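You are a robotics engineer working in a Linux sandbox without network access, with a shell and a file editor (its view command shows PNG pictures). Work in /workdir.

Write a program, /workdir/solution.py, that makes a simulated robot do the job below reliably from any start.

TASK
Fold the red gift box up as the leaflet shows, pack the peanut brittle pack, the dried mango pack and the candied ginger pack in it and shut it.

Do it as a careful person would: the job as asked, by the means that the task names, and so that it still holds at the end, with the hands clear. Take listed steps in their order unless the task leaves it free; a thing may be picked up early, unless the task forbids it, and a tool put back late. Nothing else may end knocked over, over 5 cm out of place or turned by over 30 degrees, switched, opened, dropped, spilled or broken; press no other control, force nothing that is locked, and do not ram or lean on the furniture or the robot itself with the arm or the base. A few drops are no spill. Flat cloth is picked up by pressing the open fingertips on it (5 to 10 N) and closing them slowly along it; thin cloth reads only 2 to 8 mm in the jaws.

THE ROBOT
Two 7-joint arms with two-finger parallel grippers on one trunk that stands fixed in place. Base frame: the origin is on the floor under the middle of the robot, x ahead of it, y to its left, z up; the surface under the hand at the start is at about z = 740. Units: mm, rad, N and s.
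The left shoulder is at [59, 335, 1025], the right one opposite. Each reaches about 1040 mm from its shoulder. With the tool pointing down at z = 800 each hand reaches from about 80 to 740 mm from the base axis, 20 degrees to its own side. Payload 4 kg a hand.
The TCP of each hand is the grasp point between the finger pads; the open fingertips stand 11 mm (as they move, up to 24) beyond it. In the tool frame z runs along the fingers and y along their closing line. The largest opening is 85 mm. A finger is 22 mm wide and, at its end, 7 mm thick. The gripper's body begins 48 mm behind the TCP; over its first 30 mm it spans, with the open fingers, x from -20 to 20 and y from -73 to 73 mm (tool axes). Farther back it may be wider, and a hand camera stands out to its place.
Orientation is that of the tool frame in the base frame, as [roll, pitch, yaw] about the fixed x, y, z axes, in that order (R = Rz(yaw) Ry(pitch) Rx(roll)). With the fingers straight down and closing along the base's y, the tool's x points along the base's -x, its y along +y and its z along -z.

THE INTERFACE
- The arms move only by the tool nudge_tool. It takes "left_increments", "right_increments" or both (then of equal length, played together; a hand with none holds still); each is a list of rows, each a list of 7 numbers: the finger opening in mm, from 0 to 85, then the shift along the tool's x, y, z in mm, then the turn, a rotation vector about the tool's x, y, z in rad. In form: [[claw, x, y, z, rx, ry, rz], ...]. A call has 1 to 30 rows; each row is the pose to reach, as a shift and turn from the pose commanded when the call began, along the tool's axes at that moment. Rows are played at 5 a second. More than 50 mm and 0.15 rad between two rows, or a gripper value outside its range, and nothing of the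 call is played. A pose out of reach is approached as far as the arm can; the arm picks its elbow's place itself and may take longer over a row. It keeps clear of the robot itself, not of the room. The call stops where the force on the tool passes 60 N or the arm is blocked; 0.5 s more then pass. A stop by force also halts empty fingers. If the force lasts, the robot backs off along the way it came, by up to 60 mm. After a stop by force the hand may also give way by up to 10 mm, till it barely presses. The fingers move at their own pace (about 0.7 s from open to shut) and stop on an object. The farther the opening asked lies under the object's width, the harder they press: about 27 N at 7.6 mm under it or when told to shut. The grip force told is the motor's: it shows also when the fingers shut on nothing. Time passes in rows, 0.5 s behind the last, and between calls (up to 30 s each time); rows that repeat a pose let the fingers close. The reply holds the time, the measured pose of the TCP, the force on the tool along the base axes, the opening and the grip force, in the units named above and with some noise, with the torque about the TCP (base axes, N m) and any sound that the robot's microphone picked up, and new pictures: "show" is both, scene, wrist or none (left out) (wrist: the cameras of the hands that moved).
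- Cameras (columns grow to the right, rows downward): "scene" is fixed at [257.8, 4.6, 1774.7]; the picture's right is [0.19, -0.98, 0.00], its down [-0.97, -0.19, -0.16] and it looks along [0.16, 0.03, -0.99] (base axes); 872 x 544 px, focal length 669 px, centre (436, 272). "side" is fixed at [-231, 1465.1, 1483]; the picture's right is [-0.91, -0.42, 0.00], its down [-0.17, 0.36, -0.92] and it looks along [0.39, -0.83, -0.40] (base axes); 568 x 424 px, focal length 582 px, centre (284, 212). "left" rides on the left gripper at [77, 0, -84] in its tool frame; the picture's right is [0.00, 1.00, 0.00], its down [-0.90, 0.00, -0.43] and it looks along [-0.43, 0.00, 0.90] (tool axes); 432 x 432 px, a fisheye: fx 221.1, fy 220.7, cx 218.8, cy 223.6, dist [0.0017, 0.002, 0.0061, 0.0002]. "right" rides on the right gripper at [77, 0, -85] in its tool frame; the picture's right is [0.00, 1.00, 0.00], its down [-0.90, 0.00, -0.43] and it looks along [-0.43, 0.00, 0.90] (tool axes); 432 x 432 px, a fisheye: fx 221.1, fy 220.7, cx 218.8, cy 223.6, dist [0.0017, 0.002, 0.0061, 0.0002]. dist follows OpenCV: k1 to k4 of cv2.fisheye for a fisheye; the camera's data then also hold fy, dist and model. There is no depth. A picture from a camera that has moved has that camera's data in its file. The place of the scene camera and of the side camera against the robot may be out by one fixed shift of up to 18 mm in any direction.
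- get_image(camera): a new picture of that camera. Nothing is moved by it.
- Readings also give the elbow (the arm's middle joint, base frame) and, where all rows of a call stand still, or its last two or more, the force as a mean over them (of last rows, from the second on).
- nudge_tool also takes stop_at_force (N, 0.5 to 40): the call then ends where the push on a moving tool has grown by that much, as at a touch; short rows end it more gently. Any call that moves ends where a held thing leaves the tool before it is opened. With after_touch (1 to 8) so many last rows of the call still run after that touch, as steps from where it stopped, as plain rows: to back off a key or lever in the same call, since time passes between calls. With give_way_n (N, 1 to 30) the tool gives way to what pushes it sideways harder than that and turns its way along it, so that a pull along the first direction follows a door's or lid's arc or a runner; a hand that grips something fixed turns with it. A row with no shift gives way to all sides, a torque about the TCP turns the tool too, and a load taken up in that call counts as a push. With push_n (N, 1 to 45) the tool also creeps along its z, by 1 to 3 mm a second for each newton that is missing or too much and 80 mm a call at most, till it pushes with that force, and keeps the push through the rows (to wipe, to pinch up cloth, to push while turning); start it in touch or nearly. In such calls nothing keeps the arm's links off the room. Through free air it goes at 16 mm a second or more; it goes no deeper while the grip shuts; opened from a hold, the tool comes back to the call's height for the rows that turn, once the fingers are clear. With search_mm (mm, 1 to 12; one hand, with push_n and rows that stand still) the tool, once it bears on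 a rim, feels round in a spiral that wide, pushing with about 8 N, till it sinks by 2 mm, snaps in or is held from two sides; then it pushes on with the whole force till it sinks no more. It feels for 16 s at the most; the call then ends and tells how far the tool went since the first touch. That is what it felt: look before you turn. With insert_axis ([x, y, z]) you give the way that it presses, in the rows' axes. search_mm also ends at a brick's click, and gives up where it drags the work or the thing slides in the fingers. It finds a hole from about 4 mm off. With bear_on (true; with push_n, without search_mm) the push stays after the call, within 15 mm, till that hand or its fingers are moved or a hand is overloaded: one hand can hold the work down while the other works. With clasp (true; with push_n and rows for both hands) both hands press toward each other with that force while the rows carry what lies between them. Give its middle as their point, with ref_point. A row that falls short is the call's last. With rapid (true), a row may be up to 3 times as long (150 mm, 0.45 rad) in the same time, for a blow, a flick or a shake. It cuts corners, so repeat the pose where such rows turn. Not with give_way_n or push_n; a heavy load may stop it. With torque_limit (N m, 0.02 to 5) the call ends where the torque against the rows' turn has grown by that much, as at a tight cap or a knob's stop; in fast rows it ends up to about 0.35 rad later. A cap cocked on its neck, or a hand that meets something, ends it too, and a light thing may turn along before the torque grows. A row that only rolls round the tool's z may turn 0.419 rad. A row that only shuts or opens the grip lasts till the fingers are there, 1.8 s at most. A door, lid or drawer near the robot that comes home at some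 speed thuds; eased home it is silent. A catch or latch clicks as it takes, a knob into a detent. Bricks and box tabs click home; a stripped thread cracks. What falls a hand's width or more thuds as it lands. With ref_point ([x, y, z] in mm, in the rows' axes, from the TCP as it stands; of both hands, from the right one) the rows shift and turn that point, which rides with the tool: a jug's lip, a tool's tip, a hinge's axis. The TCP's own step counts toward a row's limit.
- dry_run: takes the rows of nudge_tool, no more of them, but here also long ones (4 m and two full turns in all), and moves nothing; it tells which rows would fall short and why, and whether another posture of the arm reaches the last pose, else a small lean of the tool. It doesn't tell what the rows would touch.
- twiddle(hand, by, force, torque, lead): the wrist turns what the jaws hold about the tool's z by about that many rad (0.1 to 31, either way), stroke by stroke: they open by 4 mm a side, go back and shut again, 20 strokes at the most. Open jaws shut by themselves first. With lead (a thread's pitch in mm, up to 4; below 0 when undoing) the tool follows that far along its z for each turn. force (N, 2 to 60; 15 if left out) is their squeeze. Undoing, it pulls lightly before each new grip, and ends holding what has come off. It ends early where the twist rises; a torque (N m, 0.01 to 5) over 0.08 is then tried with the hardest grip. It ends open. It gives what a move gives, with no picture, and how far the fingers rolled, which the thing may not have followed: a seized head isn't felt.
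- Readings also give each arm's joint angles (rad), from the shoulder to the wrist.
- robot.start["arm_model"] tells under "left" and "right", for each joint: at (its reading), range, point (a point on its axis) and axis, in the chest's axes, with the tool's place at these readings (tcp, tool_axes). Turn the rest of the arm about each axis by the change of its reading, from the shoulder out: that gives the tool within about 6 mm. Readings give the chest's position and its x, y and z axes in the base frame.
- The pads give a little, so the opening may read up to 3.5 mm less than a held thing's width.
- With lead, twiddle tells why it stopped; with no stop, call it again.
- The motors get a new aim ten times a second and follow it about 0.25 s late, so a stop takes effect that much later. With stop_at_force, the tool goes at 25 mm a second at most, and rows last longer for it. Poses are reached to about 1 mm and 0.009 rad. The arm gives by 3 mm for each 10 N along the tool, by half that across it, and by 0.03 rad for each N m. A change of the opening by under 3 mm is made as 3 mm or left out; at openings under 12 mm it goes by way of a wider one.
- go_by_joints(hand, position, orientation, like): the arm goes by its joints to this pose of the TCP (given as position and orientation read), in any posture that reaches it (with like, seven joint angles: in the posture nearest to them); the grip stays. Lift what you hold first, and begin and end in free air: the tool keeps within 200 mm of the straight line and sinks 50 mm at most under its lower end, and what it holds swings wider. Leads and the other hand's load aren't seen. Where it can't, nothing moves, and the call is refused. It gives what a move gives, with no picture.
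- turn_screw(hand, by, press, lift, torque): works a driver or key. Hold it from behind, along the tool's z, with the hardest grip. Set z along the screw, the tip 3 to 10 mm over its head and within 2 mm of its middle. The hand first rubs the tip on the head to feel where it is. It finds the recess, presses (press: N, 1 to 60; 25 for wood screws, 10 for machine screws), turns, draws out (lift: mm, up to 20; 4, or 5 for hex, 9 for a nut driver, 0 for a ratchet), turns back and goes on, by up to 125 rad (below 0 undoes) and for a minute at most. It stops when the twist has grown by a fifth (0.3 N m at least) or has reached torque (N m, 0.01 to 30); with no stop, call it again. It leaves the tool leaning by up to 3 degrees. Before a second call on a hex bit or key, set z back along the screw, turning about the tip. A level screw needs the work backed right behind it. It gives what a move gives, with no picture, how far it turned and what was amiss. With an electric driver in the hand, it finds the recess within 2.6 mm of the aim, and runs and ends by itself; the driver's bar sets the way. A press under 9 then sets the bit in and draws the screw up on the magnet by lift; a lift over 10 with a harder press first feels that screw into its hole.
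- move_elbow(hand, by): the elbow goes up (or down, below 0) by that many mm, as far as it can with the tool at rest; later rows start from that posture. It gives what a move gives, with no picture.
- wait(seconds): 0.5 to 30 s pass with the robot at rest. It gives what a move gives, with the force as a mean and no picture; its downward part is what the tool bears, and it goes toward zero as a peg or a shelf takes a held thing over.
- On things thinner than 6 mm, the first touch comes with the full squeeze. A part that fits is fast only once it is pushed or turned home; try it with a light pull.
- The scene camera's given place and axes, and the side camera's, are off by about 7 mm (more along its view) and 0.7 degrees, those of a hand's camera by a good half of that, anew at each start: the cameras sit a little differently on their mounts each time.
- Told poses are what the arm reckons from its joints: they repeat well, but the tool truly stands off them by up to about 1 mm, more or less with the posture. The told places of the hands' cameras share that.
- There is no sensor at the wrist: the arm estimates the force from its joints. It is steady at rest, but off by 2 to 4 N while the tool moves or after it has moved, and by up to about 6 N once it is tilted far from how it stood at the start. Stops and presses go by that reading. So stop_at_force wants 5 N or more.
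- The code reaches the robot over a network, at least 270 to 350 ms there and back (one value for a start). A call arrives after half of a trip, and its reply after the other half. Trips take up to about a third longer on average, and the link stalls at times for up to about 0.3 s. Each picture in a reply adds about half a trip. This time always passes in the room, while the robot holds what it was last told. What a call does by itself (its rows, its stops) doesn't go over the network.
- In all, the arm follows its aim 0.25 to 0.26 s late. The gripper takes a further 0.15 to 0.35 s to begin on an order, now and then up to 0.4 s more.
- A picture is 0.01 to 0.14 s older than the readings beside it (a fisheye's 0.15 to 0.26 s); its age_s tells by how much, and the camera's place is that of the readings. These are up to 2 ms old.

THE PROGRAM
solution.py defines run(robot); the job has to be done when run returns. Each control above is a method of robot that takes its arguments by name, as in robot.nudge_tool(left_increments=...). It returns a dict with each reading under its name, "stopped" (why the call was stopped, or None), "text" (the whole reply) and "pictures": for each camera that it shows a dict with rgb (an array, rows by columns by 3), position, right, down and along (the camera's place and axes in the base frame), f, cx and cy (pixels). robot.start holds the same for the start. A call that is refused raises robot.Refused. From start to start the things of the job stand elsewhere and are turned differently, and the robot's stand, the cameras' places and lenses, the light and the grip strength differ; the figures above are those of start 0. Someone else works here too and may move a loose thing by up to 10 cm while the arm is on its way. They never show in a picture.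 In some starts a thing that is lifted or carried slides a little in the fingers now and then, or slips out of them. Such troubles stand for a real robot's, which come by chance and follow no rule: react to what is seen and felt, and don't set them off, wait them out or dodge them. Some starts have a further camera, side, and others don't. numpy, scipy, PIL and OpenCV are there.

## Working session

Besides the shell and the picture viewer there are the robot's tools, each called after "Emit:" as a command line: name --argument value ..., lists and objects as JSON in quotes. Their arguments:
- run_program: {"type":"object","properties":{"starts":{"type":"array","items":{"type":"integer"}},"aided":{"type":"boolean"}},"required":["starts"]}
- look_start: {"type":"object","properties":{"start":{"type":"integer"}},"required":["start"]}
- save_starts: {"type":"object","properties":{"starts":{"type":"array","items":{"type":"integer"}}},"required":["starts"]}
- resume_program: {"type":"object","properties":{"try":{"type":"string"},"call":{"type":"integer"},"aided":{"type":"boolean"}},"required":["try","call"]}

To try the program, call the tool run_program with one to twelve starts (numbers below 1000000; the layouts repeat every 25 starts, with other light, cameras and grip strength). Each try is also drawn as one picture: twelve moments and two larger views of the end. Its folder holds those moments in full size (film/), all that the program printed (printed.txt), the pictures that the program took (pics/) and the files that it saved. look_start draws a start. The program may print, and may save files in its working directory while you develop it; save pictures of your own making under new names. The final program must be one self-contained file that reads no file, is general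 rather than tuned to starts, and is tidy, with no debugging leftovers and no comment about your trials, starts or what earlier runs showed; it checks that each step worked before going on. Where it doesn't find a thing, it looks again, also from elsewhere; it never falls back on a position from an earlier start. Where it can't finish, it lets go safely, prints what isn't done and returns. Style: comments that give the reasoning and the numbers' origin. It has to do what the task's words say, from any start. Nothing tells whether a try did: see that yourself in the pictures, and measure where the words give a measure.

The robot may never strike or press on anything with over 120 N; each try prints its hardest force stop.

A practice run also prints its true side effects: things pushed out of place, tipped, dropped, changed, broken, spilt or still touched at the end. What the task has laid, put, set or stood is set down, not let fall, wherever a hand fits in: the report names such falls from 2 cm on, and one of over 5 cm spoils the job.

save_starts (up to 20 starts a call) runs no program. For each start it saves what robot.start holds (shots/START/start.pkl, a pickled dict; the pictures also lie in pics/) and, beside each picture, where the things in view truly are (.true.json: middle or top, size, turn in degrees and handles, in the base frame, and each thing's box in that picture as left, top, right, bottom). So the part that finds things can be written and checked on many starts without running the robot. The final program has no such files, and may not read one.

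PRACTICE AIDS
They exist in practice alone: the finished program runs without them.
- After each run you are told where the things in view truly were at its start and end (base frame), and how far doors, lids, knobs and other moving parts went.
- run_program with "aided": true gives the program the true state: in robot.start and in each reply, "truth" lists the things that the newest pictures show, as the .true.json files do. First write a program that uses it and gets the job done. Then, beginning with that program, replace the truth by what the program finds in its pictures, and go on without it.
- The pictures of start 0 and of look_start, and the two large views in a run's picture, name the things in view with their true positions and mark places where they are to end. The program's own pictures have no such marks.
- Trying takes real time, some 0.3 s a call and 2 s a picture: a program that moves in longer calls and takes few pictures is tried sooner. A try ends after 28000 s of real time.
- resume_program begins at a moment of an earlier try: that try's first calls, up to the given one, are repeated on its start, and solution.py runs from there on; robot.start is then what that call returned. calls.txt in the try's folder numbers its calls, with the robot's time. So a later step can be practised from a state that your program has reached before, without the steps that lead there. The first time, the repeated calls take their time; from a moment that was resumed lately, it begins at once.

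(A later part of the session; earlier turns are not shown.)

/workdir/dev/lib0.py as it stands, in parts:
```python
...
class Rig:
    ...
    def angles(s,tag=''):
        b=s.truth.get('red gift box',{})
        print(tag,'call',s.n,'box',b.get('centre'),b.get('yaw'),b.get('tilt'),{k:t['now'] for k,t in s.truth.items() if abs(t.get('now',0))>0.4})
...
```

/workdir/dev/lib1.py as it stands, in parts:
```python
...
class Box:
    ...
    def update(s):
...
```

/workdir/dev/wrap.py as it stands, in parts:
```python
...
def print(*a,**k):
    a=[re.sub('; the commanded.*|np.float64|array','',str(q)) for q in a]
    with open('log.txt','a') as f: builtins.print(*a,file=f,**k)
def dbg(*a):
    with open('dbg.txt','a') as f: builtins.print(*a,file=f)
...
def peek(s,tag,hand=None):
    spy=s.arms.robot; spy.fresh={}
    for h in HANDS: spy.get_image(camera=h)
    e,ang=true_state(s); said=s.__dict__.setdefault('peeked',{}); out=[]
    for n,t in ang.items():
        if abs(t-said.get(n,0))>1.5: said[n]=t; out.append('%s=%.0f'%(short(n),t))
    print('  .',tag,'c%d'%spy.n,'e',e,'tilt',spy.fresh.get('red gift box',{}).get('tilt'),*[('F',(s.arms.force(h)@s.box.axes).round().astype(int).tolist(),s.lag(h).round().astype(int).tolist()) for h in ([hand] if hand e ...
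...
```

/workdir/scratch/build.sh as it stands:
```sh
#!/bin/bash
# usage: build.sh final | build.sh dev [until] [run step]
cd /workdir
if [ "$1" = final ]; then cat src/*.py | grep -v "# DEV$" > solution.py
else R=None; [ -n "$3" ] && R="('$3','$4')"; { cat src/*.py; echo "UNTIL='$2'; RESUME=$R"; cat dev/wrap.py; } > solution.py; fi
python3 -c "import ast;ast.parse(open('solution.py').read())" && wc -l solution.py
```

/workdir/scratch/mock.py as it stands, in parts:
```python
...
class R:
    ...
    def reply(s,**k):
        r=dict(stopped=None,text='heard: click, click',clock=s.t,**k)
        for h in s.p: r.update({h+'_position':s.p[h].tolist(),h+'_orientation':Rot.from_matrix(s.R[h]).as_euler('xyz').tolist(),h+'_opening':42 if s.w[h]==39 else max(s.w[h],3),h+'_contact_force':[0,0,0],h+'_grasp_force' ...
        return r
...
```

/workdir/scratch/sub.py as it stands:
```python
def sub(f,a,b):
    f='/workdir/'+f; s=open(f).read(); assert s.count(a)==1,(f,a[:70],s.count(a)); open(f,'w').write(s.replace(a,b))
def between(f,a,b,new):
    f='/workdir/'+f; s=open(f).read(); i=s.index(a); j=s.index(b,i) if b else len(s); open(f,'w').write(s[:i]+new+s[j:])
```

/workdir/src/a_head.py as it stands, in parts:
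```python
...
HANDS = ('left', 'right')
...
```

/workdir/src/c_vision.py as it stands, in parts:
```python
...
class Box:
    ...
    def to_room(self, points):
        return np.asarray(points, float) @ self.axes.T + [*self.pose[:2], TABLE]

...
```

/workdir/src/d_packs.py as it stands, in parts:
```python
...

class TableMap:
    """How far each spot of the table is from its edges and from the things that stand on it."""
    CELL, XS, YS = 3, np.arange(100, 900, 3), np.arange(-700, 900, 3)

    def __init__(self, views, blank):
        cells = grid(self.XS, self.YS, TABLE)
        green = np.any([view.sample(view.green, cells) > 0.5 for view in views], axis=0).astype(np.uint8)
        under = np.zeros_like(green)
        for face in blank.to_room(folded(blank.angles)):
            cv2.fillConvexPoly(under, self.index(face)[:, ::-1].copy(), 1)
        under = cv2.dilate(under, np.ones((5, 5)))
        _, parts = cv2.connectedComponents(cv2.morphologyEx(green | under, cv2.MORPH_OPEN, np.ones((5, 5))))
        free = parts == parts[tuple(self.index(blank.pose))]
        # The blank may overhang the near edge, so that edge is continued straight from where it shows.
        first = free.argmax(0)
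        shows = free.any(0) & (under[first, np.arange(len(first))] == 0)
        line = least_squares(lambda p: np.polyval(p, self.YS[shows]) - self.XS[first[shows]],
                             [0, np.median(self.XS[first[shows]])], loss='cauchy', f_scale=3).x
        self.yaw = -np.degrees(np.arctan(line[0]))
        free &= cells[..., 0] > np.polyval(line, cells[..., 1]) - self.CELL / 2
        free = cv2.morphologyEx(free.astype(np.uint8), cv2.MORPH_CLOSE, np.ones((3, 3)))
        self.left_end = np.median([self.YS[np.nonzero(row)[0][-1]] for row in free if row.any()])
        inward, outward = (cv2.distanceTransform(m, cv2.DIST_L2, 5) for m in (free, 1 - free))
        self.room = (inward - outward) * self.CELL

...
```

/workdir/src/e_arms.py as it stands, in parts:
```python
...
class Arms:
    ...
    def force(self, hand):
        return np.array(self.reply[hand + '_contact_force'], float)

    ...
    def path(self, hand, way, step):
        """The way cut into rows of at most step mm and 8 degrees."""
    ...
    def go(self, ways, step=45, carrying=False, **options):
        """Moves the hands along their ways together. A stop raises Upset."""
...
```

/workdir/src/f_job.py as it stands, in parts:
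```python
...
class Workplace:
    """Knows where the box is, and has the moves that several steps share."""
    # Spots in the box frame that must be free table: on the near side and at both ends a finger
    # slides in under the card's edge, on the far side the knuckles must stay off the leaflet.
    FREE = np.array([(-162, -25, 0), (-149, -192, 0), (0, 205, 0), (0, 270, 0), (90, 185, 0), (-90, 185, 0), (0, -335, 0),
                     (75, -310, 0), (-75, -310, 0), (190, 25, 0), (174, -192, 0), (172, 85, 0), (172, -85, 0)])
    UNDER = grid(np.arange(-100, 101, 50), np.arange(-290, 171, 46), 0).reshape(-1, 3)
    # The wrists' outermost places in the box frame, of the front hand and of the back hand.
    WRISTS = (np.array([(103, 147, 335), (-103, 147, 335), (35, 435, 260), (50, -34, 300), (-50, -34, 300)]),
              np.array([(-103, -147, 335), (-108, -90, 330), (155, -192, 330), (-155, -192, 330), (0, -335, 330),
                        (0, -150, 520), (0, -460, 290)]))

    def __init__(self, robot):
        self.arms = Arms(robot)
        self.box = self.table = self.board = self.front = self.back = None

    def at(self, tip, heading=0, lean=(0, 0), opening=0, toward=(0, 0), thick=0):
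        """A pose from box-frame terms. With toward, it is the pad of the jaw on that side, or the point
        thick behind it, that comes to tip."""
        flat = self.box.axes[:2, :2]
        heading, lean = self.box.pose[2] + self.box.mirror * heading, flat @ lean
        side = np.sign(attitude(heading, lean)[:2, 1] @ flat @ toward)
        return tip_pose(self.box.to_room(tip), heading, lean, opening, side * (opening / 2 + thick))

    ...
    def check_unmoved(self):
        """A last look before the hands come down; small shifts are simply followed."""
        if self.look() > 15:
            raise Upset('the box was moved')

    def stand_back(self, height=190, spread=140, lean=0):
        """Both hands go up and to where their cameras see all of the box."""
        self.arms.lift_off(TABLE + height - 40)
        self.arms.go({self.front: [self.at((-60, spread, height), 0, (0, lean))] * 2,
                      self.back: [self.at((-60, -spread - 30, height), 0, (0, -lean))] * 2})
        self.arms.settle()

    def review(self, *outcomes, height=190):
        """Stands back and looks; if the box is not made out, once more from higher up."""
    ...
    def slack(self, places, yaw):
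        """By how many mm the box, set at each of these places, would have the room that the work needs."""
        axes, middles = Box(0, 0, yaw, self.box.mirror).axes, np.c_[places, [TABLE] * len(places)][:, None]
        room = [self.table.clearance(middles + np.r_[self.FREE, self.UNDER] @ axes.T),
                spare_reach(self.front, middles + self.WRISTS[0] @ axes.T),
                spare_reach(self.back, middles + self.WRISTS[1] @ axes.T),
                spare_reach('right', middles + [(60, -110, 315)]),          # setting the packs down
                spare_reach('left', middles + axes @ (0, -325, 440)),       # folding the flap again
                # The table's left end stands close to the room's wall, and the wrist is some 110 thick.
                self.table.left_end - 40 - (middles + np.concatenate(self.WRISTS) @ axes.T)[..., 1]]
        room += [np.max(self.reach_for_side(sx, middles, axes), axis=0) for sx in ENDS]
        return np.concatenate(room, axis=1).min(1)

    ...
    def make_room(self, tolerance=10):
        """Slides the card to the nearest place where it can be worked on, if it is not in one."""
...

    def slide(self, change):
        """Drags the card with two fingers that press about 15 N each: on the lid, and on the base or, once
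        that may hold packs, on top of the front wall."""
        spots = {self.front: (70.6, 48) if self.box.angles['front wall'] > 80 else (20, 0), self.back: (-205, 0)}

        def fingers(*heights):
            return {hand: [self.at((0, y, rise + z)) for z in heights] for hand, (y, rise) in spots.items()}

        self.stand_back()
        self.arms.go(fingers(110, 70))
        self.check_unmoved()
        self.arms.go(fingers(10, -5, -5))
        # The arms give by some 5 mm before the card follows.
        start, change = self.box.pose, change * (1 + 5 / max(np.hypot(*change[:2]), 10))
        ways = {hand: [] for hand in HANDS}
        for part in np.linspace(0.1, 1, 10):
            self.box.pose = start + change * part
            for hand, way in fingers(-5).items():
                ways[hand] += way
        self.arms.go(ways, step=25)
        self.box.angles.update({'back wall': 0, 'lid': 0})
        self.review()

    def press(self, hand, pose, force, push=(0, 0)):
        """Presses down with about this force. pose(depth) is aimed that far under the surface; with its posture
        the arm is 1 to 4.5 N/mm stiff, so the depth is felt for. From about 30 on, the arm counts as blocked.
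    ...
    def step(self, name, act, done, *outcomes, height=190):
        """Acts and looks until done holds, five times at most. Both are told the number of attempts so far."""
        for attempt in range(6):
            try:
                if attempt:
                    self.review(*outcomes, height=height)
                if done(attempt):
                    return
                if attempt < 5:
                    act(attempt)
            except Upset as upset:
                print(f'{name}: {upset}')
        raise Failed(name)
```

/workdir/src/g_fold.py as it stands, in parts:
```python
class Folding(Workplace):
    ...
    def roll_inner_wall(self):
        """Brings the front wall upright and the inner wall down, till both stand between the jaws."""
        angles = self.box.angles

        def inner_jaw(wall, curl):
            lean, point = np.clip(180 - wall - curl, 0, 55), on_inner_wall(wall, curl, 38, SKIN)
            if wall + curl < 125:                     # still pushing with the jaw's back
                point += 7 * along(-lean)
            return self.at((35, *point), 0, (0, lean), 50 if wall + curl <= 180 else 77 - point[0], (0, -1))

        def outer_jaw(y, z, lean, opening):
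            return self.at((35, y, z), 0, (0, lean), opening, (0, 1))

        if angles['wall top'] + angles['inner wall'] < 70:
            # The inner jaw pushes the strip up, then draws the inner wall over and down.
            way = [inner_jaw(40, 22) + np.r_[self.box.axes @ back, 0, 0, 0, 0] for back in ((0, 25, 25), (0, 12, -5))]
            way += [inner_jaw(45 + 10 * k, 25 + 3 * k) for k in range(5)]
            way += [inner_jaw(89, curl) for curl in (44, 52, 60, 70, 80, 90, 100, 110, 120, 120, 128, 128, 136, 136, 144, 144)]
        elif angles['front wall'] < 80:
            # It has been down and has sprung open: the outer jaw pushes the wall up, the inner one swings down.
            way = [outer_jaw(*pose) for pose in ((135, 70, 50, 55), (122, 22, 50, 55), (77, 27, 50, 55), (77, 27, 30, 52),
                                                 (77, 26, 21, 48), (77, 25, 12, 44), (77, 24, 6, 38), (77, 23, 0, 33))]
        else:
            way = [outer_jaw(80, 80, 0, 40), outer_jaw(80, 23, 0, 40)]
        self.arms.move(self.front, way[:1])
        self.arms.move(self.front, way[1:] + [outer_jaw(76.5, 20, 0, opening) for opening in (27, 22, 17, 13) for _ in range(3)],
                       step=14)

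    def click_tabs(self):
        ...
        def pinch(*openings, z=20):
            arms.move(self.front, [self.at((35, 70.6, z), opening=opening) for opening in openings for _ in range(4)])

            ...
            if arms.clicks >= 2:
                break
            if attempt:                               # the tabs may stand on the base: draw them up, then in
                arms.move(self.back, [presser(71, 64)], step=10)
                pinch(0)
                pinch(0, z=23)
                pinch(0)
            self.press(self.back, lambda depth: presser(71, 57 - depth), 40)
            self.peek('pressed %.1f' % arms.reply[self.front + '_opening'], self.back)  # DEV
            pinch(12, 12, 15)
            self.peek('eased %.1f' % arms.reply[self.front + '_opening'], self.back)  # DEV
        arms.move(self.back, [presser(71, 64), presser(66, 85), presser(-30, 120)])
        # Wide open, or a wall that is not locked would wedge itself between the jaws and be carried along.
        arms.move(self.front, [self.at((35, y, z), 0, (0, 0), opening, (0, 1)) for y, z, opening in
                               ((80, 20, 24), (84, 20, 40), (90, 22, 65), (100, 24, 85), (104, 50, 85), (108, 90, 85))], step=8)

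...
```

View /workdir/scratch/m.png

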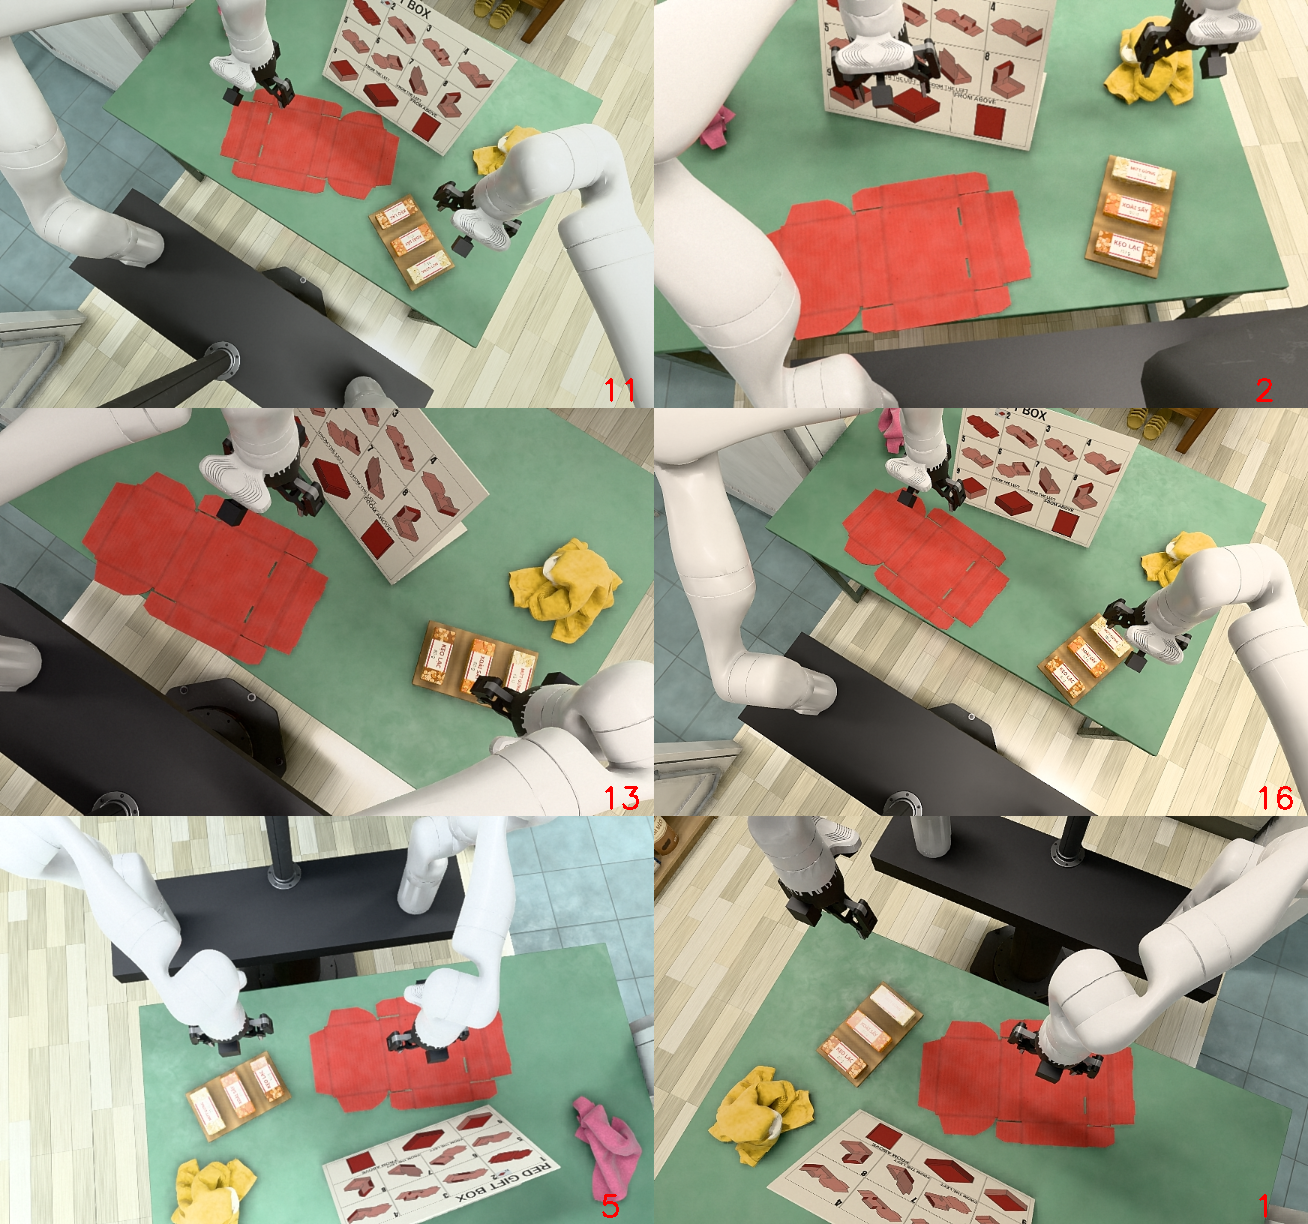

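```bash
cd /workdir; cat > scratch/evslack.py <<'EOF'
import sys,glob,pickle,re
sys.path.insert(0,'/workdir'); import numpy as np
src=''.join(open(f).read() for f in sorted(glob.glob('/workdir/src/*.py')))
def load(m):
    g={}; exec(src.replace('self.table.left_end - 40','self.table.left_end - %d'%m) if m else src,g); return g
done=set()
G={m:load(m) for m in map(int,sys.argv[1:])}
for d in sorted(glob.glob('/workdir/runs/0[3-9]*_start*'),reverse=True):
    no=int(d.split('start')[1])%25
    if no in done or not glob.glob(d+'/ck_fold_sides.pkl'): continue
    D=pickle.load(open(d+'/ck_fold_sides.pkl','rb'))
    if 'left_end' not in D['table']: continue
    done.add(no); line='%2d end %d box %s m%d'%(no,D['table']['left_end'],np.round(D['box'][0]).astype(int),D['box'][1])
    for m,g in G.items():
        job=g['Job'].__new__(g['Job']); job.__dict__.update(D['st']); job.box=g['Box'](*D['box'][0],D['box'][1],D['box'][2]); job.table=g['TableMap'].__new__(g['TableMap']); job.table.__dict__.update(D['table'])
        def slide(ch): job.box.pose=job.box.pose+ch
        job.slide=slide; job.make_room(4)
        w=(job.box.to_room(np.concatenate(job.WRISTS)))[:,1].max()
        line+=' | %s slack %.0f gap %.0f'%(np.round(job.box.pose).astype(int),job.slack(job.box.pose[None,:2],job.box.pose[2])[0],job.table.left_end-w)
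    print(line,flush=True)
EOF
python3 scratch/evslack.py 40 58 | sort -n
```

```text
 0 end 788 box [404 297   4] m1 | [424 297   3] slack 15 gap 55 | [424 277   3] slack 15 gap 75
 1 end 692 box [509 187  21] m1 | [525 197   0] slack 15 gap 60 | [549 197 -12] slack 15 gap 77
 2 end 785 box [337 224   4] m-1 | [385 254 -15] slack 9 gap 88 | [385 254 -15] slack 9 gap 88
 3 end 590 box [493 104  -1] m1 | [529 104  -6] slack 8 gap 57 | [533 104  -9] slack 4 gap 62
 4 end 740 box [354 331   1] m-1 | [386 241 -15] slack 8 gap 55 | [386 231 -15] slack 7 gap 65
 5 end 788 box [460 303  -1] m1 | [428 283   0] slack 15 gap 70 | [432 283  -3] slack 14 gap 72
 6 end 689 box [449 203  13] m1 | [449 203  13] slack 12 gap 55 | [445 183  12] slack 16 gap 74
 7 end 737 box [464 236 -17] m1 | [480 246   0] slack 16 gap 56 | [484 246  -9] slack 9 gap 68
 8 end 737 box [399 264 -18] m1 | [399 264 -18] slack 3 gap 69 | [399 264 -18] slack 3 gap 69
 9 end 740 box [391 240 -17] m1 | [387 260  -6] slack 12 gap 52 | [383 240  -9] slack 9 gap 77
10 end 689 box [407 192   5] m1 | [423 202  -3] slack 9 gap 54 | [419 192  -3] slack 6 gap 64
11 end 689 box [509 188  20] m1 | [509 218 -15] slack 15 gap 60 | [509 208 -15] slack 12 gap 70
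12 end 686 box [476 205 -19] m1 | [480 195  -3] slack 15 gap 58 | [484 175   9] slack 15 gap 75
13 end 590 box [431  93   8] m-1 | [471  83 -12] slack 15 gap 56 | [467  73 -15] slack 14 gap 72
14 end 737 box [434 213 -19] m1 | [510 213 -15] slack 15 gap 112 | [510 213 -15] slack 15 gap 112
15 end 641 box [482 146  11] m1 | [454 146  12] slack 18 gap 63 | [454 136  12] slack 15 gap 73
16 end 740 box [501 255  -7] m-1 | [525 125   3] slack 10 gap 156 | [525 125   3] slack 10 gap 156
18 end 641 box [388 187   0] m1 | [376 147  -9] slack 2 gap 70 | [376 147  -9] slack 2 gap 70
20 end 689 box [345 205  -9] m1 | [393 205  -9] slack 18 gap 60 | [401 185  -9] slack 15 gap 80
21 end 740 box [612 247  -2] m1 | [556 207  -6] slack 14 gap 105 | [556 207  -6] slack 14 gap 105
22 end 788 box [378 312  33] m1 | [402 292   3] slack 15 gap 59 | [410 272   3] slack 15 gap 79
```

```bash
cd /workdir; PYTHONPATH=scratch python3 - <<'EOF'
from sub import *
sub('src/f_job.py','(35, 435, 260)','(35, 438, 260)')
sub('src/f_job.py','''                # The table's left end stands close to the room's wall, and the wrist is some 110 thick.
                self.table.left_end - 40 -''','''                # The room's wall begins 10 beyond the table's left end; the wrist is 100 thick, and 16 are to spare.
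                self.table.left_end - 56 -''')
sub('src/g_fold.py','((0, 25, 25), (0, 12, -5))','((0, 16, 25), (0, 12, -5))')
between('src/f_job.py','''    def slide(self, change):''','''        self.box.angles.update({'back wall': 0, 'lid': 0})
        self.review()''','''    def slide(self, change):
        """Drags the card with two fingers: on the lid, and on the base or, once that may hold packs, on top
        of the front wall. Both have to press alike, about 16 N, or the weaker one slips as the card turns."""
        arms, spots = self.arms, {self.front: (70.6, 51) if self.box.angles['front wall'] > 80 else (20, 3), self.back: (-205, 3)}

        def fingers(*heights):
            return {hand: [self.at((0, y, top + z)) for z in heights] for hand, (y, top) in spots.items()}

        self.stand_back()
        arms.go(fingers(110, 70))
        self.check_unmoved()
        arms.go(fingers(7, 7))
        free = {hand: arms.force(hand)[2] for hand in HANDS}
        arms.go(fingers(-8, -8))
        depths = {hand: np.clip(8 * 16 / max(arms.force(hand)[2] - free[hand], 1), 6, 16) for hand in HANDS}
        dbg('slide', depths, {hand: arms.force(hand)[2] - free[hand] for hand in HANDS})  # DEV
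        # The arms give by some 5 mm, or 3 degrees, before the card follows.
        start, ways = self.box.pose, {hand: [] for hand in HANDS}
        change = change + np.r_[5 * change[:2] / max(np.hypot(*change[:2]), 10), np.clip(change[2] / 2, -3, 3)]
        for part in np.linspace(0, 1, 11):
            self.box.pose = start + change * part
            for hand in HANDS:
                ways[hand] += fingers(-depths[hand])[hand]
        arms.go(ways, step=25)
''')
sub('src/f_job.py','''                print(f'{name}: {upset}')
''','''                print(f'{name}: {upset}')
                if 'left forearm leant' in self.arms.reply['text']:
                    self.table.left_end -= 30         # the wall is nearer than was thought
''')
EOF
scratch/build.sh dev none; for s in 2; do timeout 500 python3 scratch/mock.py $s 2>&1 | tail -4; done; for s in 30 14; do grep -E 'pressed|eased|click|^ c' runs/043_start$s/log.txt | sed -e "s/tilt 0 //; s/('F', //g" | cut -c1-130 | sed -n '6,19p'; done
```

```text
1493 solution.py
DONE
end c400 t717 elbow (0, '') end 785.0

t 717.1999999999997 {}
 c139 t281 cost0.01 mv2 e0.2,1.5,-0.3 fw=44/44 iw=14/18
  . pressed 9.2 c163 e [-1.8  2.1 -1. ] [0, -2, 24], [5, 7, 24]) wt=62 iw=118 Fs=88
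  . eased 15.5 c166 e [-1.8  2.1 -1. ] [0, -2, 24], [5, 7, 22]) wt=70 iw=104
  . pressed 9.2 c177 e [-1.   2.1 -0.8] [0, -3, 22], [5, 7, 23]) wt=63 iw=117
  . eased 15.3 c180 e [-1.   2.1 -0.8] [0, -3, 21], [5, 6, 22]) wt=70 iw=108
  . pressed 9.2 c191 e [-0.   2.1 -0.8] [0, -1, 23], [5, 7, 24]) wt=66 iw=114
  TEXT c192 pinch heard: click, click
  . eased 15.3 c194 e [-0.   2.1 -0.8] [0, -1, 21], [5, 7, 22]) wt=84 iw=95
 c200 t378 cost0.00 mv4 e-0.1,1.4,-0.1 fw=89/89 wt=82/84 iw=97/95 Fs=91 Ffe=90/90 Nfe=90/90
 c230 t428 cost0.01 mv2 e0.6,0.8,-0.2 Fwg=100/97
 c260 t479 cost0.01 mv4 e0.0,1.1,-0.2 Nwg=98/96
 c282 t524 cost0.00 mv2 e0.7,0.9,-0.3 fl=76/74
 c381 t730 cost0.00 mv1 e0.5,0.9 bw=23/25 fl=29/30
 c394 t758 cost0.00 mv4 e-0.4,0.8 bw=17/19 fl=75/74
 c141 t283 cost0.01 mv1 e1.0,1.0,-0.1 fw=43/43 iw=19/16
  . pressed 9.2 c164 e [-1.   0.1 -0.7] [-1, 0, 23], [2, 5, 25]) wt=62 iw=118
  . eased 15.5 c167 e [-1.   0.1 -0.7] [-1, 0, 22], [2, 5, 23]) wt=70 iw=105
  . pressed 9.2 c177 e [-0.5  0.  -0.2] [-1, -1, 23], [3, 6, 25]) wt=64 iw=115
  . eased 15.2 c180 e [-0.5  0.3 -0.4] [-1, -1, 22], [3, 6, 24]) wt=70 iw=109
  . pressed 9.2 c191 e [-0.3  1.4 -0.7] [0, -1, 22], [3, 6, 24]) wt=62 iw=118
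  . eased 15.2 c194 e [-0.6  1.3 -0.7] [0, -1, 22], [3, 5, 23]) wt=70 iw=107
 c200 t379 cost0.01 mv6 e1.2,1.1,-0.2 fw=53/52 wt=45/40 iw=70/72 Ffe=90/86
  . pressed 9.2 c222 e [-0.1  1.  -0.6] [0, -1, 21], [4, 5, 24]) wt=64 iw=115
  TEXT c223 pinch heard: click, click
  . eased 15.2 c225 e [-0.1  1.  -0.6] [0, 0, 20], [3, 4, 21]) wt=83 iw=96 Ns=89
 c231 t429 cost0.01 mv4 e1.1,2.1,-0.1 fw=89/89 wt=83/83 iw=97/96 Fs=91 Nfe=90/90
 c241 t442 cost0.06 mv2 e0.4,3.2,0.1 
 c260 t478 cost0.01 mv3 e1.0,1.9,-0.2 Fwg=100/96
```

```bash
cd /workdir; PYTHONPATH=scratch python3 - <<'EOF'
from sub import *
sub('src/g_fold.py','''            self.peek('pressed %.1f' % arms.reply[self.front + '_opening'], self.back)  # DEV
            pinch(12, 12, 15)
''','''            pinch(0, 0, z=14)                         # going down, the pinch's friction helps instead of holding back
            self.peek('pressed %.1f' % arms.reply[self.front + '_opening'], self.back)  # DEV
            pinch(12, 12, 15, z=14)
''')
EOF
scratch/build.sh dev none
```

```text
1494 solution.py
```

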